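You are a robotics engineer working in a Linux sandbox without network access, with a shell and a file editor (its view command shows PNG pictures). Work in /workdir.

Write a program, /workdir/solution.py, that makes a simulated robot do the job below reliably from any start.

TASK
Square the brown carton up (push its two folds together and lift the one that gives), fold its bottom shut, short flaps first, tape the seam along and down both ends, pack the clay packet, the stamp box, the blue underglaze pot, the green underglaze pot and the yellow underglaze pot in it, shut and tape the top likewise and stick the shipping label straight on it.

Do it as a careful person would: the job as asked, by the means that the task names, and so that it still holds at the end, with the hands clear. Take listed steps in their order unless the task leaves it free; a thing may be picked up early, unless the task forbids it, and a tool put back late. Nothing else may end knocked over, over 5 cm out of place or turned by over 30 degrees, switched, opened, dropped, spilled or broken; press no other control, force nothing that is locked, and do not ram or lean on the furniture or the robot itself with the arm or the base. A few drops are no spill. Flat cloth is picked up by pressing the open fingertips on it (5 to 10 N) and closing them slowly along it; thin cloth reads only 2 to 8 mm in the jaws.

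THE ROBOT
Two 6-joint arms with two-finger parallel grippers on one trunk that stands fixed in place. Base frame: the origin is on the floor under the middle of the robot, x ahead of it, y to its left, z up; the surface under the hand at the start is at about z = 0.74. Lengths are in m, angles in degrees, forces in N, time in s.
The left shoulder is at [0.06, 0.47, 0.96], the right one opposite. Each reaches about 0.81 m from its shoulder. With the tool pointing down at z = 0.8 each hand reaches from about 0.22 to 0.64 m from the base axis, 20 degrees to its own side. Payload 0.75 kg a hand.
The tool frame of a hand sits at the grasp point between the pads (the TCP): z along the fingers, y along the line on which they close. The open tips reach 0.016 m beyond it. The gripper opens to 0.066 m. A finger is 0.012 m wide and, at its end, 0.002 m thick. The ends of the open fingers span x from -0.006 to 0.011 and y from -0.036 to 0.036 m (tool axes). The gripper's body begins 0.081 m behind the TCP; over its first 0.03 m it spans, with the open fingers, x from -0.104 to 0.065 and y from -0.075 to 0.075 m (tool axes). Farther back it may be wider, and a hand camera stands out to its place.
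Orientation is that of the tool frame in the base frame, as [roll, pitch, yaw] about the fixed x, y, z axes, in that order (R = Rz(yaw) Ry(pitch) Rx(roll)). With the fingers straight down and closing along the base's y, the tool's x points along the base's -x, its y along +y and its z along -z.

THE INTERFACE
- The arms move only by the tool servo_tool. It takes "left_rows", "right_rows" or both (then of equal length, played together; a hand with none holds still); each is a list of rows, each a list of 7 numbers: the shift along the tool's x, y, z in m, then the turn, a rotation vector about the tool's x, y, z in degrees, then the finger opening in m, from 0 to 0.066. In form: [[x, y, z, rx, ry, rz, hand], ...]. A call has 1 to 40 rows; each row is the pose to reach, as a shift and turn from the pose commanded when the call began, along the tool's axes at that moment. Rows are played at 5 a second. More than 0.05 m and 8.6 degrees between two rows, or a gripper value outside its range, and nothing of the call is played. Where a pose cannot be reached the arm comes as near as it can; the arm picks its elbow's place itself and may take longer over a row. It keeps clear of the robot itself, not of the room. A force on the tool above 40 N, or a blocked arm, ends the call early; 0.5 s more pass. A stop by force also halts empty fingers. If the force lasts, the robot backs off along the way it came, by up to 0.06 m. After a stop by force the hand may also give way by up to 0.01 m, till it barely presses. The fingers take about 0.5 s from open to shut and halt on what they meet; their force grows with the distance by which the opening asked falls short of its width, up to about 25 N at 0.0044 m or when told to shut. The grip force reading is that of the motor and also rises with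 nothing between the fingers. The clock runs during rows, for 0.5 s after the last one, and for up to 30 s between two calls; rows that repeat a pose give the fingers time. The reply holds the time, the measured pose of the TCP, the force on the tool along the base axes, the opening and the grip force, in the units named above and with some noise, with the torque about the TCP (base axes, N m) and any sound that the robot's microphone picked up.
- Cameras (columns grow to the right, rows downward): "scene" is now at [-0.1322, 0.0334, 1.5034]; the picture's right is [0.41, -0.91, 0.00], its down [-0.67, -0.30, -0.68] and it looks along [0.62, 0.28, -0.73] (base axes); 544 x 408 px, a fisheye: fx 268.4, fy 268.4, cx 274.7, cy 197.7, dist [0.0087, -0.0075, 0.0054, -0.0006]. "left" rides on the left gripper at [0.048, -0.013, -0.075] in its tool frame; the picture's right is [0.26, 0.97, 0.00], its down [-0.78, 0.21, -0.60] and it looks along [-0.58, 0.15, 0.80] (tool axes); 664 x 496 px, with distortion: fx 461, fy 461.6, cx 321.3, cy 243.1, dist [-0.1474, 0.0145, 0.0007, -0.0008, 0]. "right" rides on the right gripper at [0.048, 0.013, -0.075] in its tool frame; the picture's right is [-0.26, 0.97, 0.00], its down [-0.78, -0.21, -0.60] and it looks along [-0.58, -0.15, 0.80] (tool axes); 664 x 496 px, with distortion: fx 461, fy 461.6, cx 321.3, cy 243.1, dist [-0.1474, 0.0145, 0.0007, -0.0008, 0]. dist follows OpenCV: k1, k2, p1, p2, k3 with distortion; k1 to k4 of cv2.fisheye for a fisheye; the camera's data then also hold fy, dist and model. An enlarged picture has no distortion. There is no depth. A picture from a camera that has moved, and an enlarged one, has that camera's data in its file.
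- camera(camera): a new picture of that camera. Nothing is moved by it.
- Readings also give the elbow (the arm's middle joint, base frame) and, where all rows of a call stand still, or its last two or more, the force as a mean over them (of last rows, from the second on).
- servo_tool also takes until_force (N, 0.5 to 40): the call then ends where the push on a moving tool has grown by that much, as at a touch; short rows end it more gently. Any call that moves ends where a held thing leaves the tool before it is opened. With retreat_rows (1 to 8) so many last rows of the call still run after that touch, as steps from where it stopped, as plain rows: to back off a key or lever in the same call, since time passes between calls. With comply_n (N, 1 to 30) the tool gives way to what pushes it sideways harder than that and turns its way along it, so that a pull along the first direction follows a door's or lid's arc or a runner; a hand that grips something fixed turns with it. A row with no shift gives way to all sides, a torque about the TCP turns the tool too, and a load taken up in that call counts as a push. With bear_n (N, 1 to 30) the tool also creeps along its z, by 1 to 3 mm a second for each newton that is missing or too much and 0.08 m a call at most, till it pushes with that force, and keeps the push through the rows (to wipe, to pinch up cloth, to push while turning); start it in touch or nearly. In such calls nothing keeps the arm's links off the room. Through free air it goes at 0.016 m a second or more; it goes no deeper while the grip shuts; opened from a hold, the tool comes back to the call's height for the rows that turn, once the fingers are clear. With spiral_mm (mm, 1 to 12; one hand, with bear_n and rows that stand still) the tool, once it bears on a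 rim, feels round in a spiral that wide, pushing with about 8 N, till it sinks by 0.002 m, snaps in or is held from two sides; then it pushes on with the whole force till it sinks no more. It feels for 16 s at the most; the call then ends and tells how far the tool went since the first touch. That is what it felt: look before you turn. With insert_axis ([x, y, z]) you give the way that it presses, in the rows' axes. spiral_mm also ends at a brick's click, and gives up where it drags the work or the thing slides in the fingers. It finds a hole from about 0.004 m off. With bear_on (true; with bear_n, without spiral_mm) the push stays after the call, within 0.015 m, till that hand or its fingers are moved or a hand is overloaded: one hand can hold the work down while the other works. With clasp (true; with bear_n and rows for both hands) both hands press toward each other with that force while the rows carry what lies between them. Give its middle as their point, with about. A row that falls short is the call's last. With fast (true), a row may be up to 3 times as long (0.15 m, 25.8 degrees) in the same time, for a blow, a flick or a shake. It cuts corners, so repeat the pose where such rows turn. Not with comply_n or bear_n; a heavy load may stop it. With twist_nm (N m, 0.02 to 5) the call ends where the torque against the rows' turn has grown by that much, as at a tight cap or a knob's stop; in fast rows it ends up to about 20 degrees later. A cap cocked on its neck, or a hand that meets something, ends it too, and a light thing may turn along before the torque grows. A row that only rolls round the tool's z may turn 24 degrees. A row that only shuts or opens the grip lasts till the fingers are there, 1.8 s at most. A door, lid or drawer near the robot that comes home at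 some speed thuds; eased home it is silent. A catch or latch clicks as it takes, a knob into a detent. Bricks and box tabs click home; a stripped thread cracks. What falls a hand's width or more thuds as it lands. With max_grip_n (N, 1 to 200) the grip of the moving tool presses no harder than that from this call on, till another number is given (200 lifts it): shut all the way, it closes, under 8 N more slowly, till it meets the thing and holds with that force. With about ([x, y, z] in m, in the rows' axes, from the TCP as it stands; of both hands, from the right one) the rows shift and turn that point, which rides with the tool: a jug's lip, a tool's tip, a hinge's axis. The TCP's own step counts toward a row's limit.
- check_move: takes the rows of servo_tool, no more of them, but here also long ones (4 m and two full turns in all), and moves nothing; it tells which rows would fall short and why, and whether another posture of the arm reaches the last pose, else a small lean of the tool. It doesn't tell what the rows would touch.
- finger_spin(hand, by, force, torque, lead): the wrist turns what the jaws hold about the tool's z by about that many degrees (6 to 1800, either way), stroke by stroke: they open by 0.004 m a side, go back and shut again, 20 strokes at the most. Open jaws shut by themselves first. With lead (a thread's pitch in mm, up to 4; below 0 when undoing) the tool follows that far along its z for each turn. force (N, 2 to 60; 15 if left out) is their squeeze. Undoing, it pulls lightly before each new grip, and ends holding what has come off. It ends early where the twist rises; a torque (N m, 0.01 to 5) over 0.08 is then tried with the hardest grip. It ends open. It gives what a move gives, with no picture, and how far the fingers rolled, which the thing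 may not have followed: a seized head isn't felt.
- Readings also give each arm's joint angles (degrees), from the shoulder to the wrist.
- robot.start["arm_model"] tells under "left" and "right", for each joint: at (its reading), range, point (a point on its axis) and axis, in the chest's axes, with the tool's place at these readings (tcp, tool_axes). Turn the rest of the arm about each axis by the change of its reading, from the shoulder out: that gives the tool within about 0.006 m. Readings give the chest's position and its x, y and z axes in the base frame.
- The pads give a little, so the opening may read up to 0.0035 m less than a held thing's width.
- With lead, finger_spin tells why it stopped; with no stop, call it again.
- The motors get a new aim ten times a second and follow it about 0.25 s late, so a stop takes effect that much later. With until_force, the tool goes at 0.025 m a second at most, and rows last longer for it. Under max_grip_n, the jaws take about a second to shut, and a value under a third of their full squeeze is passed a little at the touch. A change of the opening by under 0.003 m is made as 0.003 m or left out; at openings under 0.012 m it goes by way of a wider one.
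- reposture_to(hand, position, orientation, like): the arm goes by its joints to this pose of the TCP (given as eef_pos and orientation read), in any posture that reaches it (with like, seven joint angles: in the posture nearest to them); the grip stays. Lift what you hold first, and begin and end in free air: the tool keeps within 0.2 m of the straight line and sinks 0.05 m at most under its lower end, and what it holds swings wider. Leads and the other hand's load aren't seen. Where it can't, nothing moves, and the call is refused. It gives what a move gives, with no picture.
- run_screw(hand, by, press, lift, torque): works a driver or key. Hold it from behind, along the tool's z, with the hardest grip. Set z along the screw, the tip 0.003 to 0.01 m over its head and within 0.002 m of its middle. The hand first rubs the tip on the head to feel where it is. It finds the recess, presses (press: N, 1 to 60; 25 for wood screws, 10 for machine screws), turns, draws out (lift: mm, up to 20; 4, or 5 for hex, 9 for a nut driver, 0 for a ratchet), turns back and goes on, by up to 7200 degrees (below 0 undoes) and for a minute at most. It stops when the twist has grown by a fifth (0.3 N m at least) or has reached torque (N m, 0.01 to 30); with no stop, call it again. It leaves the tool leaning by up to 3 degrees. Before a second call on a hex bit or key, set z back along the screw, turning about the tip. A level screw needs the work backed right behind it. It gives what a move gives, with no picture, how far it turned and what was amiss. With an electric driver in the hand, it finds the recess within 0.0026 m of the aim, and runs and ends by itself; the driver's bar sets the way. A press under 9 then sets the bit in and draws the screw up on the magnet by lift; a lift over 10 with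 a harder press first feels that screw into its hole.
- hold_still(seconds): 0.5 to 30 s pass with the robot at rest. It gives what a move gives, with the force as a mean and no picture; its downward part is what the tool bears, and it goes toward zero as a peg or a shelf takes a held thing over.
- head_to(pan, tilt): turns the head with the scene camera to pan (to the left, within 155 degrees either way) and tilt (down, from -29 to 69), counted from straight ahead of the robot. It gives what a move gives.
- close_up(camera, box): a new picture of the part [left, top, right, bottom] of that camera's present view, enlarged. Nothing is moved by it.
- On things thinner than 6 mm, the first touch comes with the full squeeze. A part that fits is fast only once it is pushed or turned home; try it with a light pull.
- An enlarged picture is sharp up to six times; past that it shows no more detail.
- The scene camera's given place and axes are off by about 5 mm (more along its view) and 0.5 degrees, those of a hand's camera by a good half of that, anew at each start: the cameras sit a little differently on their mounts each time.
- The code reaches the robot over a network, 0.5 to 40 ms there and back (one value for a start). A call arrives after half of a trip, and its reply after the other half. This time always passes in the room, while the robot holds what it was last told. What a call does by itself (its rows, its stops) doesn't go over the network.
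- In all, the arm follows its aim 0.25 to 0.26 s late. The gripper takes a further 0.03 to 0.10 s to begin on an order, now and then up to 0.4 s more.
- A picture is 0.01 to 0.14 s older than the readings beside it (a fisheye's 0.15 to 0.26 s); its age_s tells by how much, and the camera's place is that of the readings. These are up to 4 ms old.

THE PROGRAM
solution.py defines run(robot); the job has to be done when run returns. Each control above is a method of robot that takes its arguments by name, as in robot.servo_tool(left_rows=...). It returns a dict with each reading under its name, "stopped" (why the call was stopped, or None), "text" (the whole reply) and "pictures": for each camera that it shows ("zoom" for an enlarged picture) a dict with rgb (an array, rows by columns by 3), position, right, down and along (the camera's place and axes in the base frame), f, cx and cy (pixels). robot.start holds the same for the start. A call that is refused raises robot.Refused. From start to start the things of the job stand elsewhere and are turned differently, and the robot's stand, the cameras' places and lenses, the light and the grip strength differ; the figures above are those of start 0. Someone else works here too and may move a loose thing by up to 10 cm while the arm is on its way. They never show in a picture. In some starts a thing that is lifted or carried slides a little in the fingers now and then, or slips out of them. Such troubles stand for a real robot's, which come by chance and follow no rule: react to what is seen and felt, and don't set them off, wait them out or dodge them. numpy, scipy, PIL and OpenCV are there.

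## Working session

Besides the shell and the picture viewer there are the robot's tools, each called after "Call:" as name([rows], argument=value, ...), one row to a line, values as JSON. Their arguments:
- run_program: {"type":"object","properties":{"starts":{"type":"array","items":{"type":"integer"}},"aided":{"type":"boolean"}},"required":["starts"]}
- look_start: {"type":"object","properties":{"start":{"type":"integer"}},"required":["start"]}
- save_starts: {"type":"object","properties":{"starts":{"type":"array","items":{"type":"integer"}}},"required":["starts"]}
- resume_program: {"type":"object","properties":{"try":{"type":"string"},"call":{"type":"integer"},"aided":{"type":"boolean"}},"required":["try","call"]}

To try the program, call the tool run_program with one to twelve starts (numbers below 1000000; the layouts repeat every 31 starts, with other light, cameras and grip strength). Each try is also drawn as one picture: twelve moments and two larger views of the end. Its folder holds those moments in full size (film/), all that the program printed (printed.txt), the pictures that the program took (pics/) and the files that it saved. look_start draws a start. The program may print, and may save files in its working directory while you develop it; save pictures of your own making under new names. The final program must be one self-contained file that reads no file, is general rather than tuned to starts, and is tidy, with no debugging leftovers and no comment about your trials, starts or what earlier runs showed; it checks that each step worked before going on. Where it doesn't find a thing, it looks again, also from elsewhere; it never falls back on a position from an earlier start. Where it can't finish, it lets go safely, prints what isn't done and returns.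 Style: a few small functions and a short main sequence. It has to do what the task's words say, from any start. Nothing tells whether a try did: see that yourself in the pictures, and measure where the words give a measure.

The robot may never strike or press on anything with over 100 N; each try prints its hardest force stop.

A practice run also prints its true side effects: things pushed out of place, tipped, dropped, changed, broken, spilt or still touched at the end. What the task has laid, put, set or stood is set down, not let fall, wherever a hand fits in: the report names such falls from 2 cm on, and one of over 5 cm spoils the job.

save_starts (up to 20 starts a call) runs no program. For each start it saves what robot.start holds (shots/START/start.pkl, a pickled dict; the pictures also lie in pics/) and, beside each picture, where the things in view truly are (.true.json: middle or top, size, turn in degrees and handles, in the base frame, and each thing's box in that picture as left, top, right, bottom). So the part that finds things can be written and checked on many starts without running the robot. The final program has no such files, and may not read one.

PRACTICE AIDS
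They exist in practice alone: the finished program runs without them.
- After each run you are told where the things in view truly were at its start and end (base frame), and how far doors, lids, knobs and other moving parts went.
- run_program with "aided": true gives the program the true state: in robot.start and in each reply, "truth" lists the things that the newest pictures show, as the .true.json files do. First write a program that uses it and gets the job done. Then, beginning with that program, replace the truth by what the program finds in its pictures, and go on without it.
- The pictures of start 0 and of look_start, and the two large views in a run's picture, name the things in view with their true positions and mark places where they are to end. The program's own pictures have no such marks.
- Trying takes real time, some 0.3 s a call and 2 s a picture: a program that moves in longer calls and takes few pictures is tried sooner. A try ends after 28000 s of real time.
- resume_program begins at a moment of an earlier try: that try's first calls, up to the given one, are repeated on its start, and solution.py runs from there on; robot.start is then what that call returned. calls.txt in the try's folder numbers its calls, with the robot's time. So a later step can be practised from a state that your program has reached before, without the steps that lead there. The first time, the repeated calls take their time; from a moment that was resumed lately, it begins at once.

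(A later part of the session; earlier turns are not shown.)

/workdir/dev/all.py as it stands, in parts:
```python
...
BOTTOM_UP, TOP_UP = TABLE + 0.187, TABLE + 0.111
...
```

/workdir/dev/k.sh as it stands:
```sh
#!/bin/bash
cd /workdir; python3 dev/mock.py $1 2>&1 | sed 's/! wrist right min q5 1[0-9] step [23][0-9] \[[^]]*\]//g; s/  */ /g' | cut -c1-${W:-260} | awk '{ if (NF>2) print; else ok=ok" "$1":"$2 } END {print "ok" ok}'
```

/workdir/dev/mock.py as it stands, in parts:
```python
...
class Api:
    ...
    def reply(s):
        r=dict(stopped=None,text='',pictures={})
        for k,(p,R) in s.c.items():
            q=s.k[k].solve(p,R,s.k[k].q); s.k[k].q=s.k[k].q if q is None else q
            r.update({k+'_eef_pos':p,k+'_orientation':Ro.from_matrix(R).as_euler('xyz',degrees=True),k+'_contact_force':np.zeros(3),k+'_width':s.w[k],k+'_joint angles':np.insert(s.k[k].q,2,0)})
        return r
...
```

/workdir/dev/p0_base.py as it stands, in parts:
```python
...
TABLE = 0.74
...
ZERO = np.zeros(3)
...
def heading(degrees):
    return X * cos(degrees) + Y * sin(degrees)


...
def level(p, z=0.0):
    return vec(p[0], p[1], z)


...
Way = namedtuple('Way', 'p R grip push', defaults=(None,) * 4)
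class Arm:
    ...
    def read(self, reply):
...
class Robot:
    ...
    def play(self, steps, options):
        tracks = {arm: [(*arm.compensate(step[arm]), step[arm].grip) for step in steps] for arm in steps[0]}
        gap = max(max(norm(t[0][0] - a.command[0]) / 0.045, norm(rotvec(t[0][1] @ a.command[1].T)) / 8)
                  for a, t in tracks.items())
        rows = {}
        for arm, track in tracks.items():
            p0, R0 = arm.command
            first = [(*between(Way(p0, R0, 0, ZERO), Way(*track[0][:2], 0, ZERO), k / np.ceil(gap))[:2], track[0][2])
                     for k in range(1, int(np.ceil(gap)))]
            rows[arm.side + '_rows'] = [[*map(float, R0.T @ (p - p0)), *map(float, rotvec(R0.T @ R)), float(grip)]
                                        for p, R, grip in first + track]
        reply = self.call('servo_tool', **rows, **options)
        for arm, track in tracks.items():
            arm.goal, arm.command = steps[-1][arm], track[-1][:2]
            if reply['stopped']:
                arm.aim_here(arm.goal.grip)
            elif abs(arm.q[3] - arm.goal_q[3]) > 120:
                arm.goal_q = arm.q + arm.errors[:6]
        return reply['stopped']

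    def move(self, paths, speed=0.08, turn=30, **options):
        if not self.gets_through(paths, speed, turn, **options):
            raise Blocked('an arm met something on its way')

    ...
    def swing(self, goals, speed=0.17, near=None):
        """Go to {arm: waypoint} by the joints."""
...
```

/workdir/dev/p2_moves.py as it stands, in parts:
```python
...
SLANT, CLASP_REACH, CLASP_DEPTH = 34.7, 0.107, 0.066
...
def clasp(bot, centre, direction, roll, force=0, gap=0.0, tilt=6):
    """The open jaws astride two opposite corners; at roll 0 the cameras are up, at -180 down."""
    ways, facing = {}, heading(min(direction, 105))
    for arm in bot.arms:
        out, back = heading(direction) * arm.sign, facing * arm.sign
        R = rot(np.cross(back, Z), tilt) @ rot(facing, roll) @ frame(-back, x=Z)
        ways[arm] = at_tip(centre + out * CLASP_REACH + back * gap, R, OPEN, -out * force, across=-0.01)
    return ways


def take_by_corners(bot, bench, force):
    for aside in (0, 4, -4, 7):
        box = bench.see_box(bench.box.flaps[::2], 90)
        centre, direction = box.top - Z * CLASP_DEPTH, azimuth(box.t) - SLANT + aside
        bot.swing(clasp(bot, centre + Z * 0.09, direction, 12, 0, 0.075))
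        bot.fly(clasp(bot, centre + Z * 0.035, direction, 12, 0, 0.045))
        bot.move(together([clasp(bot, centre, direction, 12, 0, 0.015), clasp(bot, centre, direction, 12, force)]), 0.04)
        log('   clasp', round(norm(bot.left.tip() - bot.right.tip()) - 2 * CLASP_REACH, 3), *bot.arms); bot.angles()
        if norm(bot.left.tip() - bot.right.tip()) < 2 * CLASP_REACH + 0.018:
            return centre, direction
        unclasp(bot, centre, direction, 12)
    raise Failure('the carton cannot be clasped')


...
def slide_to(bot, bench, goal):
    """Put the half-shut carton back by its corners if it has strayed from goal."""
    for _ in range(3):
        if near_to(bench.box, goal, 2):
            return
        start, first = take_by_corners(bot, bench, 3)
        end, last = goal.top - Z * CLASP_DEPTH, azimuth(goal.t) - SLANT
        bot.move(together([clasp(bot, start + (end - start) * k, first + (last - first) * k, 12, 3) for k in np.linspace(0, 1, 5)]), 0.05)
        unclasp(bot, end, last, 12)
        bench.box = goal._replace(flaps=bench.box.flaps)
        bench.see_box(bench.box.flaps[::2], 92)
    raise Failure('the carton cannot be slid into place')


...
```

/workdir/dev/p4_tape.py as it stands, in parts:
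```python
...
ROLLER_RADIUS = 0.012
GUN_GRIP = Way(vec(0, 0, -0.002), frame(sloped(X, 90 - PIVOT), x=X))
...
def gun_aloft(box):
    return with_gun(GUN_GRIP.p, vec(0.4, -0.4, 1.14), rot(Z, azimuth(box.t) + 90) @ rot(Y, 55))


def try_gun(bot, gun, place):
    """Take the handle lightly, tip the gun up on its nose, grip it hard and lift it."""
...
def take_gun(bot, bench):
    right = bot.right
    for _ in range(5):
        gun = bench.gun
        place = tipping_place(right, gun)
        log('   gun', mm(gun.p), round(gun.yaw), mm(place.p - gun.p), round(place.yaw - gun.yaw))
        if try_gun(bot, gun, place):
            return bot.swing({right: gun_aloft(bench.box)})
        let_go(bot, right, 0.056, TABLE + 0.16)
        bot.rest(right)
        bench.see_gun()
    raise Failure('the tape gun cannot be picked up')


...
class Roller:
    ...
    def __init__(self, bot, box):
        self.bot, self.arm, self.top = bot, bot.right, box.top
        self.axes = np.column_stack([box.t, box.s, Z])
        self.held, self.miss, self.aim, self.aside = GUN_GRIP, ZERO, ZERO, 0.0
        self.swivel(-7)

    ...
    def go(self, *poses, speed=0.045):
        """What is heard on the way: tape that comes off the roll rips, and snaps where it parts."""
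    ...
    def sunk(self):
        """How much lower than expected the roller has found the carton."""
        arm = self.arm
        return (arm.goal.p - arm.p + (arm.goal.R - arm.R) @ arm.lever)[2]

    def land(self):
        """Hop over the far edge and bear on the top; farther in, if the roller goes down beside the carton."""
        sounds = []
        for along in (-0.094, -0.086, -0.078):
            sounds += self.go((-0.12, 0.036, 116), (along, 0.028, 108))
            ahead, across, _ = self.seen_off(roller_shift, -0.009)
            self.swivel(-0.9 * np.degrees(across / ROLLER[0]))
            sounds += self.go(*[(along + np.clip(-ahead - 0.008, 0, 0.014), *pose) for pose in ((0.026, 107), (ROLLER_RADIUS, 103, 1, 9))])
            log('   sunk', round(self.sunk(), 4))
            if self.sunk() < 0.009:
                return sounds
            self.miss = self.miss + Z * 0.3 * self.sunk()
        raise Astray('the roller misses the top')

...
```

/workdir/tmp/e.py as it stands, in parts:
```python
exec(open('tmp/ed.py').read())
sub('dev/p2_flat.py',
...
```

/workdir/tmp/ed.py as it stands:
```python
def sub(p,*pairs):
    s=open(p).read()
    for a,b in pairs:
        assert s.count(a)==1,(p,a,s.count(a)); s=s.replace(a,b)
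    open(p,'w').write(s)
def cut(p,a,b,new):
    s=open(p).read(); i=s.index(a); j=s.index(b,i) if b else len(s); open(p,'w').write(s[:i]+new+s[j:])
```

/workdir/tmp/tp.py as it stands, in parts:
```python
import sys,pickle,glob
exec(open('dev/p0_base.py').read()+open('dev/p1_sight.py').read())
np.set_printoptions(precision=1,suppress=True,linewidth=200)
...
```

```bash
cd /workdir && python3 - <<'E'
exec(open('tmp/ed.py').read())
sub('dev/p2_moves.py',
('''    """The open jaws astride two opposite corners; at roll 0 the cameras are up, at -180 down."""
    ways, facing = {}, heading(min(direction, 105))
''','''    """The open jaws astride two opposite corners; at roll 0 the cameras are up, at -180 down. Low hands slope to clear the table."""
    ways, facing = {}, heading(min(direction, 105))
    if roll > 0:
        tilt = max(tilt, np.interp(centre[2] - TABLE, (0.07, 0.115), (32, 6)))
'''),
('''def take_by_corners(bot, bench, force):''','''def clasp_centre(box):
    return level(box.top, max(box.top[2] - CLASP_DEPTH, TABLE + 0.07))


def take_by_corners(bot, bench, force):'''),
('centre, direction = box.top - Z * CLASP_DEPTH, azimuth','centre, direction = clasp_centre(box), azimuth'),
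('end, last = goal.top - Z * CLASP_DEPTH, azimuth','end, last = clasp_centre(goal), azimuth'))
sub('dev/p0_base.py',
('''        for arm, track in tracks.items():
            arm.goal, arm.command = steps[-1][arm], track[-1][:2]
''','''        if 'the measured one' in (reply['stopped'] or ''):
            for arm in self.arms:
                arm.command = arm.as_read
        for arm, track in tracks.items():
            arm.goal, arm.command = steps[-1][arm], track[-1][:2]
'''))
sub('dev/p4_tape.py',
('''        if try_gun(bot, gun, place):
            return bot.swing({right: gun_aloft(bench.box)})
''','''        if try_gun(bot, gun, place):
            bot.move({bot.left: Way()})  # a stop of one arm also takes the other's push away
            return bot.swing({right: gun_aloft(bench.box)})
'''),
('''        for along in (-0.094, -0.086, -0.078):
            sounds += self.go((-0.12, 0.036, 116), (along, 0.028, 108))
''','''        for along, hop in ((-0.094, 0.03), (-0.086, 0.039), (-0.078, 0.048)):
            sounds += self.go((-0.12, hop + 0.008, 116), (along, hop, 108))
'''),
('''            self.miss = self.miss + Z * 0.3 * self.sunk()
''',''),
('''for pose in ((0.026, 107), (ROLLER_RADIUS''','''for pose in ((hop - 0.002, 107), (ROLLER_RADIUS'''),
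('''farther in, if the roller''','''higher and farther in, if the roller'''),
('''        self.held, self.miss, self.aim, self.aside = GUN_GRIP, ZERO, ZERO, 0.0
''','''        self.held, self.aim, self.aside = GUN_GRIP, ZERO, 0.0
        self.miss = Z * (box.top[2] - BOTTOM_UP) * 0.045  # the arm sags the more, the lower it reaches
'''))
E
grep -n "stopped" runs/132_start53/log.txt | head -3 | cut -c1-220; cat dev/f.sh; cat dev/full.py | sed -n '1,200p' | cut -c1-220
```

```text
7:   ! 50 persist>clear_the_table>shift>set_down>gets_through stopped in row 3 (left hand): the force on the tool changed by as much as was asked; the commanded pose now lies on the row's line, as far along as the tool g
12:   ! 62 persist>clear_the_table>shift>set_down>gets_through stopped in row 3 (left hand): the force on the tool changed by as much as was asked; the commanded pose now lies on the row's line, as far along as the tool 
17:   ! 74 persist>clear_the_table>shift>set_down>gets_through stopped in row 3 (left hand): the force on the tool changed by as much as was asked; the commanded pose now lies on the row's line, as far along as the tool 
#!/bin/bash
# f.sh LAST|- [FIRST|-] [RUN:CALL ...] : build the full sequence; LAST '=' runs only the resumed step
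cd /workdir; l=$1; f=$2; shift; shift; dev/b.sh full "$@"; printf "\nFIRST='%s'; LAST='%s'\n" "${f/-/}" "${l/-/}" >> solution.py
NAMES='cal clear open stand spread short long flip flare pack back short2 long2 label'.split()
def main(b):
    b.quiet=True; B=b.bench=b.bench or Bench(b); b.mem['step']=b.mem.get('step','cal').replace('bring','spread')
    if B.box and B.box.flaps is None: B.box=B.box._replace(flaps=np.zeros(4))
    for i in range(NAMES.index(FIRST or b.mem['step']),NAMES.index(b.mem['step'] if LAST=='=' else LAST or NAMES[-1])+1):
        b.mem['step']=NAMES[i]; log('##',NAMES[i],b.n); persist(b,B,STEPS[i][1])
```

```bash
cd /workdir && dev/f.sh - long2 132_start53:603 && grep -n "^60[0-9] \|^ *60[0-9]" runs/132_start53/calls.txt | cut -c1-100 | head; cat dev/b.sh
```

```text
/workdir/runs/132_start53 603 long2
600:600 1214.8 s servo_tool
601:601 1218.7 s servo_tool
602:602 1218.7 s close_up
603:603 1220.3 s close_up
604:604 1227.5 s servo_tool
605:605 1228.4 s servo_tool
606:606 1231.0 s servo_tool
607:607 1232.5 s servo_tool
608:608 1237.9 s servo_tool
609:609 1237.9 s close_up
#!/bin/bash
# b.sh NAME [RUN:CALL ...]   (the state that matches the resumed readings is picked)
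cd /workdir; n=$1; shift; cat dev/p?_*.py dev/dbg.py > dev/all.py; cat dev/all.py dev/$n.py > solution.py
if [ -n "$1" ]; then python3 - "$@" <<'PY'
import sys,glob,pickle
out=[]
for a in sys.argv[1:]:
    r,c=a.split(':'); d=sorted(glob.glob(f'/workdir/runs/{r}*'))[0]
    f=open(d+'/state.pkl','rb'); st=[]
    while True:
        try: st.append(pickle.load(f))
        except EOFError: break
    out.append([x for x in st if x['n']==int(c)][-1]); print(d,c,out[-1]['mem'].get('step'))
open('/workdir/solution.py','a').write(f'\nRESUME = {pickle.dumps(out)!r}\n')
PY
fi
python3 -m py_compile solution.py
```

Call:
resume_program(try="132_start53", call=603, aided=true)

```text
start 53: the program ran to its end; ended at 1440 s after 112 calls; force stops 0; side effects: none; picture: runs/133_start53/film.png
truly, at the start (base frame, m): brown carton middle [0.429, -0.042, 0.742], turned -90.0 degrees; clay packet middle [0.393, 0.279, 0.759], turned 7.0 degrees; brown carton inside top [0.38, -0.042, 0.818], turned -90.0 degrees; stamp box middle [0.492, 0.137, 0.756], turned -51.0 degrees; blue underglaze pot middle [0.34, 0.128, 0.763], turned -78.0 degrees; green underglaze pot middle [0.501, 0.263, 0.763], turned 10.0 degrees; yellow underglaze pot middle [0.318, 0.215, 0.763], turned 116.0 degrees; shipping label middle [0.613, 0.182, 0.815], turned -79.0 degrees; brown carton left bottom flap middle [0.339, -0.007, 0.748], turned to 0.0 degrees (shut 90.0, open 0.0); brown carton front bottom flap middle [0.335, -0.042, 0.742], turned to 0.0 degrees (shut 90.0, open 0.0); label feeder middle [0.639, 0.186, 0.777], turned -79.0 degrees; brown carton left wall middle [0.429, -0.007, 0.748], turned to 2.0 degrees (shut 90.0, open 0.0); brown carton back bottom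 flap middle [0.335, -0.192, 0.751], turned to 0.0 degrees (shut 90.0, open 0.0); brown carton back wall middle [0.429, -0.192, 0.751], turned to 178.0 degrees (shut 90.0, open 0.0); brown carton left top flap middle [0.519, -0.007, 0.748], turned to 0.0 degrees (shut 90.0, open 0.0); middle mould piece middle [0.5, 0.579, 0.779], turned -85.0 degrees
truly, at the end (base frame, m): brown carton middle [0.435, -0.036, 0.797], turned -39.0 degrees; clay packet middle [0.457, -0.119, 0.766], turned 143.0 degrees; stamp box middle [0.334, -0.031, 0.763], turned -36.0 degrees; green underglaze pot middle [0.427, -0.069, 0.766], turned 63.0 degrees; shipping label middle [0.407, -0.078, 0.855], turned -129.0 degrees; red tape gun middle [0.463, -0.493, 0.769], turned -17.0 degrees; middle mould piece middle [0.5, 0.579, 0.779], turned -85.0 degrees; middle mould piece middle [0.435, 0.664, 0.779], turned -98.0 degrees; brown carton back top flap middle [0.368, -0.13, 0.853], turned to 90.3 degrees (shut 90.0, open 0.0); brown carton back wall middle [0.344, -0.16, 0.797], turned to 92.5 degrees (shut 90.0, open 0.0); brown carton right top flap middle [0.446, -0.145, 0.849], turned to 90.7 degrees (shut 90.0, open 0.0); pressure block middle [0.545, 0.665, 0.775], turned -86.0 degrees; red wedge middle [0.425, 0.786, 0.797], turned -90.0 degrees
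truly, parts that move: brown carton left bottom flap turns from 90 (shut) to 0 (open) degrees: 0 at the start, -2.1 to 153.2 on the way, 89.7 at the end; brown carton front bottom flap turns from 90 (shut) to 0 (open) degrees: 0 at the start, -33.5 to 90.5 on the way, 90 at the end; brown carton left wall turns from 90 (shut) to 0 (open) degrees: 2 at the start, 2 to 135 on the way, 87.5 at the end; brown carton back bottom flap turns from 90 (shut) to 0 (open) degrees: 0 at the start, -32.8 to 90.5 on the way, 90 at the end; brown carton back wall turns from 90 (shut) to 0 (open) degrees: 178 at the start, 45 to 178 on the way, 92.5 at the end; brown carton left top flap turns from 90 (shut) to 0 (open) degrees: 0 at the start, -84.7 to 156.4 on the way, 94.1 at the end; brown carton front top flap turns from 90 (shut) to 0 (open) degrees: 0 at the start, -123.9 to 90.4 on the way, 90.4 at the end; brown carton back top flap turns from 90 (shut) to 0 (open) degrees: 0 at the start, -31.1 to 90.6 on the way, 90.3 at the end
```

```bash
cd /workdir && grep -v "heard: rip$\|patch score" runs/133_start53/log.txt | sed 's/persist.*gets_through//' | cut -c1-170 | head -50; python3 dev/s.py 133 | sed 's/#[a-z0-9]*:[0-9]* //g'
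```

```text
## long2 603
   score 0.109 94,91,82,92
604 box 371,-128,851 148 skew 0 err 0,1 0,-2 94,91,82,92 bt=90 rt=91
   clasp 0.009 L p313,-21,819 e-4,-1,-1 r0,0,-1 f-6,7,2 w66 q56,35,110,145,29,38 | R p429,-242,814 e3,-4,-3 r0,0,-1 f7,-2,-4 w66 q9,39,104,63,70,54 |
   T bt=90 bw=92 ft=90 lb=90 lt=94 lw=88 rt=91 rw=88 ('409,-65,797', -30.0, 90) ('370,-131,748', -30.0, None)
   score 0.127 92,93,86,94
612 box 392,-100,851 141 skew 1 err 1,0 0,-2 92,93,86,94 bt=90 rt=91
   score 0.077 92,93,86,92
616 box 392,-100,851 141 skew 1 err 1,-1 0,-2 92,93,86,92 bt=90 fb=90 ft=90 lb=90 lt=94 rt=91
   gun 418,-498,769 -17 0,0,0 -1
   gun score 0.68 -12,2,-9
628 seen -101,-12,42 held -12,2,-23 -2,12,-2
-155,40 115 pv 11 1 true -161,-2,33 be 114 ln -1 f 7,-7,-7 l:112,0,-57
-150,-42 134 pv 12 1 true -151,2,-50 be 133 ln -1 f 9,-9,-2 l:112,0,-57
-126,-42 134 pv 12 1 true -126,3,-59 be 133 ln -1 f -9,8,-6 l:112,0,-57
-125,-32 134,9 pv 12 -7 true -123,7,-55 be 127 ln -2 f -13,7,-6 l:112,0,-57
-125,8 130,8 pv 12 -8 true -124,6,-15 be 123 ln -2 f -5,1,-8 l:112,0,-57
-125,14 124,1 pv 13 -2 true -127,7,-6 be 121 ln 0 f -8,7,-3 l:112,0,-57
-120,38 116 pv 12 -2 true -129,3,18 be 113 ln -1 f -6,6,-4 l:112,0,-57
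-94,30 108 pv 12 0 true -101,4,16 be 106 ln -1 f -5,7,-3 l:112,0,-57
638 seen -98,-1,30 miss 0,0,-3
-94,28 107 pv 12 -1 true -102,5,13 be 105 ln 0 f -5,7,-4 l:112,0,-57
-94,12 103,1,9 pv 10 3 true -101,1,13 be 104 ln -1 f -4,4,10 l:112,0,-57
   sunk -0.0056
-75,12 99,1,9 pv 10 3 true -78,2,12 be 100 ln -1 f -3,3,9 l:112,0,-57
642 seen -82,2,12 miss 0,0,-3
-50,12 93,1,9 pv 10 3 true -49,-2,12 be 95 ln -2 f -2,5,7 l:112,0,-57
644 seen -53,-2,12 miss 0,0,-6
-15,12 84,1,9 pv 10 2 true -15,-1,11 be 85 ln -1 f -1,4,6 l:112,0,-57
646 seen -21,-1,12 miss 0,0,-6
20,12 76,1,9 pv 9 1 true 16,2,11 be 75 ln -1 f -2,-3,6 l:112,0,-57
649 seen 14,2,12 miss 0,0,-5
55,12 68,1,9 pv 8 0 true 52,1,12 be 66 ln -1 f -3,-3,6 l:112,0,-57
651 seen 52,1,12 miss -3,0,-4
   ! 652  heard: rip, rip
100,12 61,1,8 pv 7 -1 true 103,1,11 be 59 ln -1 f -4,-4,5 l:112,0,-57
104,14 60,0,1 pv 8 1 true 102,-1,12 be 59 ln -1 f -4,-5,-6 l:112,0,-57
110,24 50 pv 8 1 true 108,0,24 be 49 ln 3 f -1,0,-3 l:112,0,-57
112,22 30 pv 7 1 true 112,2,22 be 30 ln 7 f -5,-4,-4 l:112,0,-57
656 seen 107,10,22 miss -6,0,-3
109,20 29 pv 7 0 true 111,6,24 be 27 ln 7 f -4,-4,-3
109,12 28,0,4 pv 7 0 true 124,7,3 be 28 ln 8 f -2,-3,-1
124,12 26,0,4 pv 8 1 true 134,6,-2 be 26 ln 7 f -6,-4,-3
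132,-10 17 pv 8 1 true 135,9,-5 be 15 ln 7 f -6,-5,-2
128,-12 14 pv 7 1 true 131,7,-9 be 13 ln 7 f -6,-5,-3
126,-15 14,-6 pv 5 3 true 128,1,-16 be 13 ln 5 f 12,5,-7
126,-35 19,-6 pv 3 4 true 126,-9,-37 be 19 ln 2 f 12,5,-6
126,-50 23,-6 pv 3 5 true 126,-10,-51 be 23 ln 3 f 11,5,-8
   ! 667  heard: snap, rip, snap
126,-47 45,-6 pv 2 8 true 128,-11,-57 be 49 ln -1 f 9,5,-8
133_start53 b (0.009) bb g [True] b w15,14,14,14 bb stuck -1,27 0.0 0.84; 
```

View /workdir/runs/133_start53/film.png

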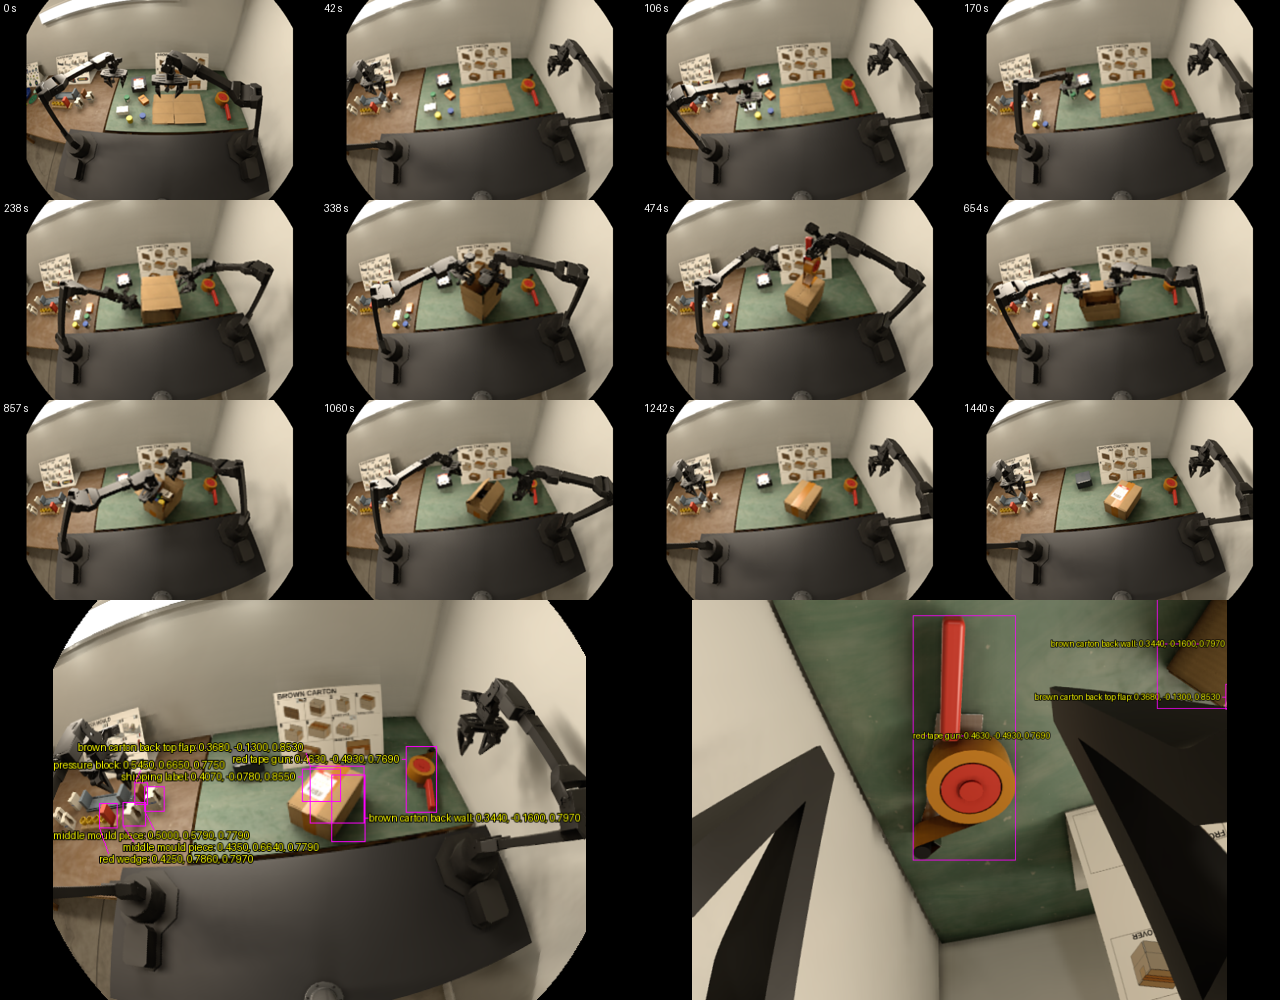

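```bash
cd /workdir && dev/f.sh - - && dev/k.sh 0,7 | tail -3; dev/f.sh - -
```

```text
ok 0:920s 7:894s
```

Call:
run_program(starts=[93,94,95,96,97,98,99,100,101,102,103,104], aided=true)

```text
start 93: the program ran to its end; ended at 860 s after 424 calls; force stops 0; side effects: carton right top is still touched; set green is still touched; picture: runs/134_start93/film.png
truly, at the start (base frame, m): clay packet middle [0.501, 0.228, 0.759], turned 25.0 degrees; brown carton inside top [0.457, -0.115, 0.818], turned -101.0 degrees; stamp box middle [0.595, 0.136, 0.756], turned 179.0 degrees; blue underglaze pot middle [0.381, 0.132, 0.763], turned 164.0 degrees; green underglaze pot middle [0.59, 0.282, 0.763], turned 2.0 degrees; yellow underglaze pot middle [0.491, 0.107, 0.763], turned -40.0 degrees; shipping label middle [0.692, 0.205, 0.815], turned -115.0 degrees; brown carton left bottom flap middle [0.424, -0.073, 0.748], turned to 0.0 degrees (shut 90.0, open 0.0); brown carton front bottom flap middle [0.413, -0.107, 0.742], turned to 0.0 degrees (shut 90.0, open 0.0); brown carton back bottom flap middle [0.386, -0.254, 0.751], turned to 0.0 degrees (shut 90.0, open 0.0); brown carton left wall middle [0.512, -0.09, 0.748], turned to 2.0 degrees (shut 90.0, open 0.0); brown carton back wall middle [0.478, -0.272, 0.751], turned to 178.0 degrees (shut 90.0, open 0.0); brown carton left top flap middle [0.6, -0.106, 0.748], turned to 0.0 degrees (shut 90.0, open 0.0); brown carton front top flap middle [0.598, -0.142, 0.742], turned to 0.0 degrees (shut 90.0, open 0.0); brown carton back top flap middle [0.57, -0.289, 0.751], turned to 0.0 degrees (shut 90.0, open 0.0); label feeder middle [0.716, 0.194, 0.777], turned -115.0 degrees
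truly, at the end (base frame, m): brown carton middle [0.503, 0.093, 0.797], turned -92.0 degrees; clay packet middle [0.446, 0.03, 0.766], turned 91.0 degrees; brown carton inside top [0.426, 0.095, 0.748], turned -92.0 degrees; stamp box middle [0.449, 0.175, 0.763], turned -89.0 degrees; blue underglaze pot middle [0.473, 0.121, 0.769], turned 167.0 degrees; green underglaze pot middle [0.451, 0.06, 0.808], turned 5.0 degrees; yellow underglaze pot middle [0.278, 0.449, 0.763], turned -40.0 degrees; shipping label middle [0.694, 0.203, 0.815], turned -113.0 degrees; brown carton right top flap middle [0.424, -0.049, 0.874], turned to -49.0 degrees (shut 90.0, open 0.0); brown carton front bottom flap middle [0.464, 0.094, 0.742], turned to 89.8 degrees (shut 90.0, open 0.0); brown carton right wall middle [0.423, -0.02, 0.798], turned to 87.4 degrees (shut 90.0, open 0.0); brown carton right bottom flap middle [0.422, 0.018, 0.746], turned to 89.6 degrees (shut 90.0, open 0.0); brown carton back bottom flap middle [0.387, 0.09, 0.742], turned to 89.8 degrees (shut 90.0, open 0.0); brown carton front top flap middle [0.54, 0.092, 0.862], turned to -76.6 degrees (shut 90.0, open 0.0); brown carton back wall middle [0.349, 0.091, 0.798], turned to 92.6 degrees (shut 90.0, open 0.0); brown carton left bottom flap middle [0.429, 0.166, 0.746], turned to 89.7 degrees (shut 90.0, open 0.0)
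truly, parts that move: brown carton left bottom flap turns from 90 (shut) to 0 (open) degrees: 0 at the start, -6.6 to 149.8 on the way, 89.7 at the end; brown carton front bottom flap turns from 90 (shut) to 0 (open) degrees: 0 at the start, -33.1 to 90.5 on the way, 89.8 at the end; brown carton back bottom flap turns from 90 (shut) to 0 (open) degrees: 0 at the start, -32.7 to 90.5 on the way, 89.8 at the end; brown carton left wall turns from 90 (shut) to 0 (open) degrees: 2 at the start, 2 to 135 on the way, 87.4 at the end; brown carton back wall turns from 90 (shut) to 0 (open) degrees: 178 at the start, 45 to 178 on the way, 92.6 at the end; brown carton left top flap turns from 90 (shut) to 0 (open) degrees: 0 at the start, -85.4 to 1.4 on the way, -48.7 at the end; brown carton front top flap turns from 90 (shut) to 0 (open) degrees: 0 at the start, -130.7 to 1.1 on the way, -76.6 at the end; brown carton back top flap turns from 90 (shut) to 0 (open) degrees: 0 at the start, -32.9 to 1.9 on the way, -9.2 at the end

start 94: the program ran to its end; ended at 1122 s after 558 calls; force stops 0; side effects: none; picture: runs/134_start94/film.png
truly, at the start (base frame, m): brown carton middle [0.4, -0.123, 0.742], turned -75.0 degrees; clay packet middle [0.319, 0.255, 0.759], turned 60.0 degrees; brown carton inside top [0.352, -0.136, 0.818], turned -75.0 degrees; stamp box middle [0.437, 0.167, 0.756], turned -42.0 degrees; blue underglaze pot middle [0.304, 0.118, 0.763], turned -109.0 degrees; green underglaze pot middle [0.544, 0.303, 0.763], turned -123.0 degrees; yellow underglaze pot middle [0.596, -0.082, 0.763], turned 82.0 degrees; shipping label middle [0.561, 0.172, 0.815], turned -121.0 degrees; brown carton left bottom flap middle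 [0.304, -0.113, 0.748], turned to 0.0 degrees (shut 90.0, open 0.0); brown carton front bottom flap middle [0.31, -0.148, 0.742], turned to 0.0 degrees (shut 90.0, open 0.0); brown carton left wall middle [0.391, -0.089, 0.748], turned to 2.0 degrees (shut 90.0, open 0.0); brown carton back bottom flap middle [0.349, -0.293, 0.751], turned to 0.0 degrees (shut 90.0, open 0.0); brown carton left top flap middle [0.478, -0.066, 0.748], turned to 0.0 degrees (shut 90.0, open 0.0); brown carton back wall middle [0.44, -0.268, 0.751], turned to 178.0 degrees (shut 90.0, open 0.0); brown carton front top flap middle [0.491, -0.099, 0.742], turned to 0.0 degrees (shut 90.0, open 0.0); brown carton back top flap middle [0.53, -0.243, 0.751], turned to 0.0 degrees (shut 90.0, open 0.0)
truly, at the end (base frame, m): brown carton middle [0.433, -0.047, 0.797], turned -40.0 degrees; yellow underglaze pot middle [0.374, -0.096, 0.766], turned 153.0 degrees; shipping label middle [0.404, -0.087, 0.855], turned -131.0 degrees; middle mould piece middle [0.435, 0.614, 0.779], turned -98.0 degrees; middle mould piece middle [0.5, 0.529, 0.779], turned -85.0 degrees; red tape gun middle [0.503, -0.437, 0.769], turned 15.0 degrees; red wedge middle [0.425, 0.736, 0.797], turned -90.0 degrees; brown carton back top flap middle [0.362, -0.139, 0.853], turned to 90.3 degrees (shut 90.0, open 0.0); pressure block middle [0.545, 0.615, 0.775], turned -86.0 degrees; brown carton right top flap middle [0.441, -0.156, 0.848], turned to 91.3 degrees (shut 90.0, open 0.0); brown carton back wall middle [0.338, -0.168, 0.797], turned to 92.0 degrees (shut 90.0, open 0.0); brown carton right wall middle [0.471, -0.179, 0.797], turned to 88.0 degrees (shut 90.0, open 0.0)
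truly, parts that move: brown carton left bottom flap turns from 90 (shut) to 0 (open) degrees: 0 at the start, -1.8 to 153.5 on the way, 89.7 at the end; brown carton front bottom flap turns from 90 (shut) to 0 (open) degrees: 0 at the start, -32.6 to 90.7 on the way, 90 at the end; brown carton left wall turns from 90 (shut) to 0 (open) degrees: 2 at the start, 2 to 135 on the way, 88 at the end; brown carton back bottom flap turns from 90 (shut) to 0 (open) degrees: 0 at the start, -32.3 to 90.6 on the way, 90 at the end; brown carton left top flap turns from 90 (shut) to 0 (open) degrees: 0 at the start, -85.2 to 156 on the way, 94 at the end; brown carton back wall turns from 90 (shut) to 0 (open) degrees: 178 at the start, 45 to 178 on the way, 92 at the end; brown carton front top flap turns from 90 (shut) to 0 (open) degrees: 0 at the start, -118.3 to 90.5 on the way, 90.4 at the end; brown carton back top flap turns from 90 (shut) to 0 (open) degrees: 0 at the start, -31.5 to 90.6 on the way, 90.3 at the end

start 95: the program ran to its end; ended at 1107 s after 542 calls; force stops 0; side effects: none; picture: runs/134_start95/film.png
truly, at the start (base frame, m): brown carton middle [0.481, -0.156, 0.742], turned -82.0 degrees; clay packet middle [0.501, 0.221, 0.759], turned 177.0 degrees; brown carton inside top [0.431, -0.163, 0.818], turned -82.0 degrees; stamp box middle [0.509, 0.056, 0.756], turned -89.0 degrees; blue underglaze pot middle [0.349, 0.126, 0.763], turned -142.0 degrees; green underglaze pot middle [0.418, 0.014, 0.763], turned -58.0 degrees; yellow underglaze pot middle [0.426, 0.182, 0.763], turned 85.0 degrees; shipping label middle [0.616, 0.2, 0.815], turned -93.0 degrees; brown carton left bottom flap middle [0.387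, -0.133, 0.748], turned to 0.0 degrees (shut 90.0, open 0.0); brown carton front bottom flap middle [0.388, -0.169, 0.742], turned to 0.0 degrees (shut 90.0, open 0.0); brown carton left wall middle [0.476, -0.121, 0.748], turned to 2.0 degrees (shut 90.0, open 0.0); brown carton back bottom flap middle [0.408, -0.317, 0.751], turned to 0.0 degrees (shut 90.0, open 0.0); brown carton back wall middle [0.501, -0.304, 0.751], turned to 178.0 degrees (shut 90.0, open 0.0); brown carton left top flap middle [0.565, -0.109, 0.748], turned to 0.0 degrees (shut 90.0, open 0.0); brown carton front top flap middle [0.573, -0.143, 0.742], turned to 0.0 degrees (shut 90.0, open 0.0); brown carton back top flap middle [0.594, -0.291, 0.751], turned to 0.0 degrees (shut 90.0, open 0.0)
truly, at the end (base frame, m): brown carton middle [0.435, -0.041, 0.797], turned -40.0 degrees; yellow underglaze pot middle [0.375, -0.095, 0.766], turned 137.0 degrees; shipping label middle [0.405, -0.083, 0.855], turned -130.0 degrees; middle mould piece middle [0.485, 0.564, 0.779], turned -98.0 degrees; middle mould piece middle [0.55, 0.479, 0.779], turned -85.0 degrees; red wedge middle [0.475, 0.686, 0.797], turned -90.0 degrees; brown carton back top flap middle [0.366, -0.134, 0.853], turned to 90.3 degrees (shut 90.0, open 0.0); brown carton back wall middle [0.342, -0.163, 0.797], turned to 92.5 degrees (shut 90.0, open 0.0); brown carton right top flap middle [0.444, -0.151, 0.849], turned to 90.8 degrees (shut 90.0, open 0.0); pressure block middle [0.595, 0.565, 0.775], turned -86.0 degrees; slip funnel middle [0.475, 0.737, 0.769], turned -90.0 degrees; brown carton right wall middle [0.474, -0.174, 0.797], turned to 87.5 degrees (shut 90.0, open 0.0)
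truly, parts that move: brown carton left bottom flap turns from 90 (shut) to 0 (open) degrees: 0 at the start, -1.1 to 154.5 on the way, 89.7 at the end; brown carton front bottom flap turns from 90 (shut) to 0 (open) degrees: 0 at the start, -30.4 to 90.5 on the way, 90 at the end; brown carton left wall turns from 90 (shut) to 0 (open) degrees: 2 at the start, 2 to 135 on the way, 87.5 at the end; brown carton back bottom flap turns from 90 (shut) to 0 (open) degrees: 0 at the start, -30.7 to 90.5 on the way, 90 at the end; brown carton back wall turns from 90 (shut) to 0 (open) degrees: 178 at the start, 45 to 178 on the way, 92.5 at the end; brown carton left top flap turns from 90 (shut) to 0 (open) degrees: 0 at the start, -86 to 155.6 on the way, 93.7 at the end; brown carton front top flap turns from 90 (shut) to 0 (open) degrees: 0 at the start, -124.3 to 90.4 on the way, 90.4 at the end; brown carton back top flap turns from 90 (shut) to 0 (open) degrees: 0 at the start, -30.6 to 90.5 on the way, 90.3 at the end

start 96: the program ran to its end; ended at 1139 s after 568 calls; force stops 0; side effects: none; picture: runs/134_start96/film.png
truly, at the start (base frame, m): clay packet middle [0.554, 0.242, 0.759], turned -22.0 degrees; brown carton inside top [0.351, -0.183, 0.818], turned -11.0 degrees; stamp box middle [0.425, 0.062, 0.756], turned -95.0 degrees; blue underglaze pot middle [0.548, 0.125, 0.763], turned 167.0 degrees; green underglaze pot middle [0.381, 0.168, 0.763], turned 168.0 degrees; yellow underglaze pot middle [0.31, 0.076, 0.763], turned -85.0 degrees; shipping label middle [0.629, 0.1, 0.815], turned -88.0 degrees; brown carton left wall middle [0.326, -0.127, 0.748], turned to 2.0 degrees (shut 90.0, open 0.0); brown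 carton left bottom flap middle [0.309, -0.216, 0.748], turned to 0.0 degrees (shut 90.0, open 0.0); brown carton left top flap middle [0.344, -0.039, 0.748], turned to 0.0 degrees (shut 90.0, open 0.0); brown carton front bottom flap middle [0.343, -0.226, 0.742], turned to 0.0 degrees (shut 90.0, open 0.0); brown carton front top flap middle [0.379, -0.042, 0.742], turned to 0.0 degrees (shut 90.0, open 0.0); brown carton back wall middle [0.508, -0.163, 0.751], turned to 178.0 degrees (shut 90.0, open 0.0); brown carton back bottom flap middle [0.49, -0.255, 0.751], turned to 0.0 degrees (shut 90.0, open 0.0); brown carton back top flap middle [0.526, -0.071, 0.751], turned to 0.0 degrees (shut 90.0, open 0.0); label feeder middle [0.655, 0.101, 0.777], turned -88.0 degrees
truly, at the end (base frame, m): brown carton middle [0.43, -0.054, 0.797], turned -40.0 degrees; yellow underglaze pot middle [0.368, -0.103, 0.768], turned -49.0 degrees; shipping label middle [0.4, -0.096, 0.855], turned -131.0 degrees; middle mould piece middle [0.435, 0.613, 0.779], turned -98.0 degrees; middle mould piece middle [0.5, 0.528, 0.779], turned -85.0 degrees; brown carton back top flap middle [0.362, -0.147, 0.853], turned to 90.3 degrees (shut 90.0, open 0.0); red wedge middle [0.425, 0.736, 0.797], turned -90.0 degrees; red tape gun middle [0.532, -0.517, 0.769], turned 10.0 degrees; pressure block middle [0.545, 0.615, 0.775], turned -86.0 degrees; brown carton back wall middle [0.337, -0.176, 0.797], turned to 92.5 degrees (shut 90.0, open 0.0); brown carton right top flap middle [0.44, -0.163, 0.849], turned to 90.8 degrees (shut 90.0, open 0.0); brown carton right wall middle [0.47, -0.186, 0.797], turned to 87.5 degrees (shut 90.0, open 0.0)
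truly, parts that move: brown carton left wall turns from 90 (shut) to 0 (open) degrees: 2 at the start, 2 to 135 on the way, 87.5 at the end; brown carton left bottom flap turns from 90 (shut) to 0 (open) degrees: 0 at the start, -1.8 to 153.2 on the way, 89.7 at the end; brown carton left top flap turns from 90 (shut) to 0 (open) degrees: 0 at the start, -85.3 to 156.1 on the way, 94 at the end; brown carton front bottom flap turns from 90 (shut) to 0 (open) degrees: 0 at the start, -32.6 to 90.5 on the way, 90 at the end; brown carton front top flap turns from 90 (shut) to 0 (open) degrees: 0 at the start, -124.9 to 90.4 on the way, 90.4 at the end; brown carton back wall turns from 90 (shut) to 0 (open) degrees: 178 at the start, 45 to 178 on the way, 92.5 at the end; brown carton back bottom flap turns from 90 (shut) to 0 (open) degrees: 0 at the start, -32.8 to 90.5 on the way, 90.1 at the end; brown carton back top flap turns from 90 (shut) to 0 (open) degrees: 0 at the start, -32.5 to 90.5 on the way, 90.3 at the end

start 97: the program ran to its end; ended at 1088 s after 540 calls; force stops 0; side effects: none; picture: runs/134_start97/film.png
truly, at the start (base frame, m): brown carton middle [0.505, -0.113, 0.742], turned -109.0 degrees; clay packet middle [0.492, 0.232, 0.759], turned -147.0 degrees; brown carton inside top [0.458, -0.097, 0.818], turned -109.0 degrees; stamp box middle [0.433, 0.072, 0.756], turned 70.0 degrees; blue underglaze pot middle [0.313, 0.171, 0.763], turned 173.0 degrees; green underglaze pot middle [0.348, 0.104, 0.763], turned 59.0 degrees; yellow underglaze pot middle [0.373, 0.293, 0.763], turned -79.0 degrees; shipping label middle [0.635, 0.142, 0.815], turned -90.0 degrees; brown carton front bottom flap middle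 [0.416, -0.083, 0.742], turned to 0.0 degrees (shut 90.0, open 0.0); brown carton back bottom flap middle [0.368, -0.225, 0.751], turned to 0.0 degrees (shut 90.0, open 0.0); brown carton left bottom flap middle [0.431, -0.051, 0.748], turned to 0.0 degrees (shut 90.0, open 0.0); brown carton back wall middle [0.457, -0.255, 0.751], turned to 178.0 degrees (shut 90.0, open 0.0); brown carton left wall middle [0.516, -0.08, 0.748], turned to 2.0 degrees (shut 90.0, open 0.0); label feeder middle [0.661, 0.142, 0.777], turned -90.0 degrees; brown carton left top flap middle [0.602, -0.109, 0.748], turned to 0.0 degrees (shut 90.0, open 0.0); brown carton front top flap middle [0.594, -0.143, 0.742], turned to 0.0 degrees (shut 90.0, open 0.0)
truly, at the end (base frame, m): brown carton middle [0.432, -0.035, 0.797], turned -41.0 degrees; yellow underglaze pot middle [0.372, -0.087, 0.766], turned -27.0 degrees; shipping label middle [0.407, -0.072, 0.855], turned -131.0 degrees; middle mould piece middle [0.485, 0.613, 0.779], turned -98.0 degrees; middle mould piece middle [0.55, 0.528, 0.779], turned -85.0 degrees; red tape gun middle [0.528, -0.491, 0.769], turned 10.0 degrees; brown carton back top flap middle [0.362, -0.127, 0.853], turned to 90.3 degrees (shut 90.0, open 0.0); brown carton right top flap middle [0.44, -0.145, 0.849], turned to 90.8 degrees (shut 90.0, open 0.0); brown carton back wall middle [0.337, -0.156, 0.797], turned to 92.5 degrees (shut 90.0, open 0.0); red wedge middle [0.475, 0.736, 0.797], turned -90.0 degrees; brown carton right wall middle [0.469, -0.169, 0.797], turned to 87.5 degrees (shut 90.0, open 0.0)
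truly, parts that move: brown carton front bottom flap turns from 90 (shut) to 0 (open) degrees: 0 at the start, -29.6 to 90.4 on the way, 90 at the end; brown carton back bottom flap turns from 90 (shut) to 0 (open) degrees: 0 at the start, -30.7 to 90.5 on the way, 90 at the end; brown carton left bottom flap turns from 90 (shut) to 0 (open) degrees: 0 at the start, -3 to 155.5 on the way, 89.7 at the end; brown carton back wall turns from 90 (shut) to 0 (open) degrees: 178 at the start, 45 to 178 on the way, 92.5 at the end; brown carton left wall turns from 90 (shut) to 0 (open) degrees: 2 at the start, 2 to 135 on the way, 87.5 at the end; brown carton left top flap turns from 90 (shut) to 0 (open) degrees: 0 at the start, -85.6 to 156.3 on the way, 94.2 at the end; brown carton front top flap turns from 90 (shut) to 0 (open) degrees: 0 at the start, -121.5 to 90.4 on the way, 90.4 at the end; brown carton back top flap turns from 90 (shut) to 0 (open) degrees: 0 at the start, -29.9 to 90.4 on the way, 90.3 at the end

start 98: the program ran to its end; ended at 1120 s after 542 calls; force stops 0; side effects: none; picture: runs/134_start98/film.png
truly, at the start (base frame, m): brown carton middle [0.388, -0.106, 0.742], turned -81.0 degrees; clay packet middle [0.54, 0.319, 0.759], turned -61.0 degrees; brown carton inside top [0.339, -0.114, 0.818], turned -81.0 degrees; stamp box middle [0.465, 0.139, 0.756], turned -99.0 degrees; blue underglaze pot middle [0.369, 0.176, 0.763], turned -87.0 degrees; green underglaze pot middle [0.318, 0.311, 0.763], turned 55.0 degrees; yellow underglaze pot middle [0.404, 0.058, 0.763], turned -6.0 degrees; shipping label middle [0.574, 0.175, 0.815], turned -92.0 degrees; brown carton left wall middle [0.382,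 -0.071, 0.748], turned to 2.0 degrees (shut 90.0, open 0.0); brown carton back wall middle [0.412, -0.254, 0.751], turned to 178.0 degrees (shut 90.0, open 0.0); brown carton front bottom flap middle [0.295, -0.121, 0.742], turned to 0.0 degrees (shut 90.0, open 0.0); brown carton left bottom flap middle [0.294, -0.086, 0.748], turned to 0.0 degrees (shut 90.0, open 0.0); brown carton front top flap middle [0.481, -0.091, 0.742], turned to 0.0 degrees (shut 90.0, open 0.0); brown carton left top flap middle [0.471, -0.057, 0.748], turned to 0.0 degrees (shut 90.0, open 0.0); brown carton back bottom flap middle [0.32, -0.269, 0.751], turned to 0.0 degrees (shut 90.0, open 0.0); brown carton back top flap middle [0.505, -0.239, 0.751], turned to 0.0 degrees (shut 90.0, open 0.0)
truly, at the end (base frame, m): brown carton middle [0.442, -0.048, 0.797], turned -39.0 degrees; yellow underglaze pot middle [0.384, -0.093, 0.768], turned 45.0 degrees; shipping label middle [0.414, -0.093, 0.855], turned -129.0 degrees; red tape gun middle [0.449, -0.477, 0.769], turned 9.0 degrees; middle mould piece middle [0.5, 0.579, 0.779], turned -85.0 degrees; middle mould piece middle [0.435, 0.664, 0.779], turned -98.0 degrees; brown carton back top flap middle [0.375, -0.142, 0.853], turned to 90.1 degrees (shut 90.0, open 0.0); brown carton back wall middle [0.351, -0.172, 0.797], turned to 92.6 degrees (shut 90.0, open 0.0); brown carton right top flap middle [0.453, -0.157, 0.849], turned to 90.6 degrees (shut 90.0, open 0.0); pressure block middle [0.545, 0.665, 0.775], turned -86.0 degrees; red wedge middle [0.425, 0.786, 0.797], turned -90.0 degrees; brown carton right wall middle [0.484, -0.18, 0.797], turned to 87.4 degrees (shut 90.0, open 0.0)
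truly, parts that move: brown carton left wall turns from 90 (shut) to 0 (open) degrees: 2 at the start, 2 to 135 on the way, 87.4 at the end; brown carton back wall turns from 90 (shut) to 0 (open) degrees: 178 at the start, 45 to 178 on the way, 92.6 at the end; brown carton front bottom flap turns from 90 (shut) to 0 (open) degrees: 0 at the start, -33 to 90.4 on the way, 90 at the end; brown carton left bottom flap turns from 90 (shut) to 0 (open) degrees: 0 at the start, -2 to 153.7 on the way, 89.7 at the end; brown carton front top flap turns from 90 (shut) to 0 (open) degrees: 0 at the start, -118.5 to 90.4 on the way, 90.4 at the end; brown carton left top flap turns from 90 (shut) to 0 (open) degrees: 0 at the start, -84.6 to 154.9 on the way, 93.4 at the end; brown carton back bottom flap turns from 90 (shut) to 0 (open) degrees: 0 at the start, -32.6 to 90.5 on the way, 90 at the end; brown carton back top flap turns from 90 (shut) to 0 (open) degrees: 0 at the start, -32.8 to 90.4 on the way, 90.1 at the end

start 99: the program ran to its end; ended at 1100 s after 548 calls; force stops 0; side effects: none; picture: runs/134_start99/film.png
truly, at the start (base frame, m): brown carton middle [0.409, -0.134, 0.742], turned -70.0 degrees; clay packet middle [0.486, 0.18, 0.759], turned -129.0 degrees; brown carton inside top [0.362, -0.15, 0.818], turned -70.0 degrees; stamp box middle [0.43, 0.047, 0.756], turned -86.0 degrees; blue underglaze pot middle [0.298, 0.125, 0.763], turned 48.0 degrees; green underglaze pot middle [0.39, 0.123, 0.763], turned -71.0 degrees; yellow underglaze pot middle [0.332, 0.046, 0.763], turned 60.0 degrees; shipping label middle [0.587, 0.101, 0.815], turned -87.0 degrees; brown carton left wall middle [0.397, -0.101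, 0.748], turned to 2.0 degrees (shut 90.0, open 0.0); brown carton left bottom flap middle [0.312, -0.131, 0.748], turned to 0.0 degrees (shut 90.0, open 0.0); brown carton front bottom flap middle [0.32, -0.165, 0.742], turned to 0.0 degrees (shut 90.0, open 0.0); brown carton back wall middle [0.459, -0.275, 0.751], turned to 178.0 degrees (shut 90.0, open 0.0); brown carton back bottom flap middle [0.371, -0.307, 0.751], turned to 0.0 degrees (shut 90.0, open 0.0); brown carton left top flap middle [0.481, -0.07, 0.748], turned to 0.0 degrees (shut 90.0, open 0.0); brown carton front top flap middle [0.497, -0.102, 0.742], turned to 0.0 degrees (shut 90.0, open 0.0); label feeder middle [0.613, 0.103, 0.777], turned -87.0 degrees
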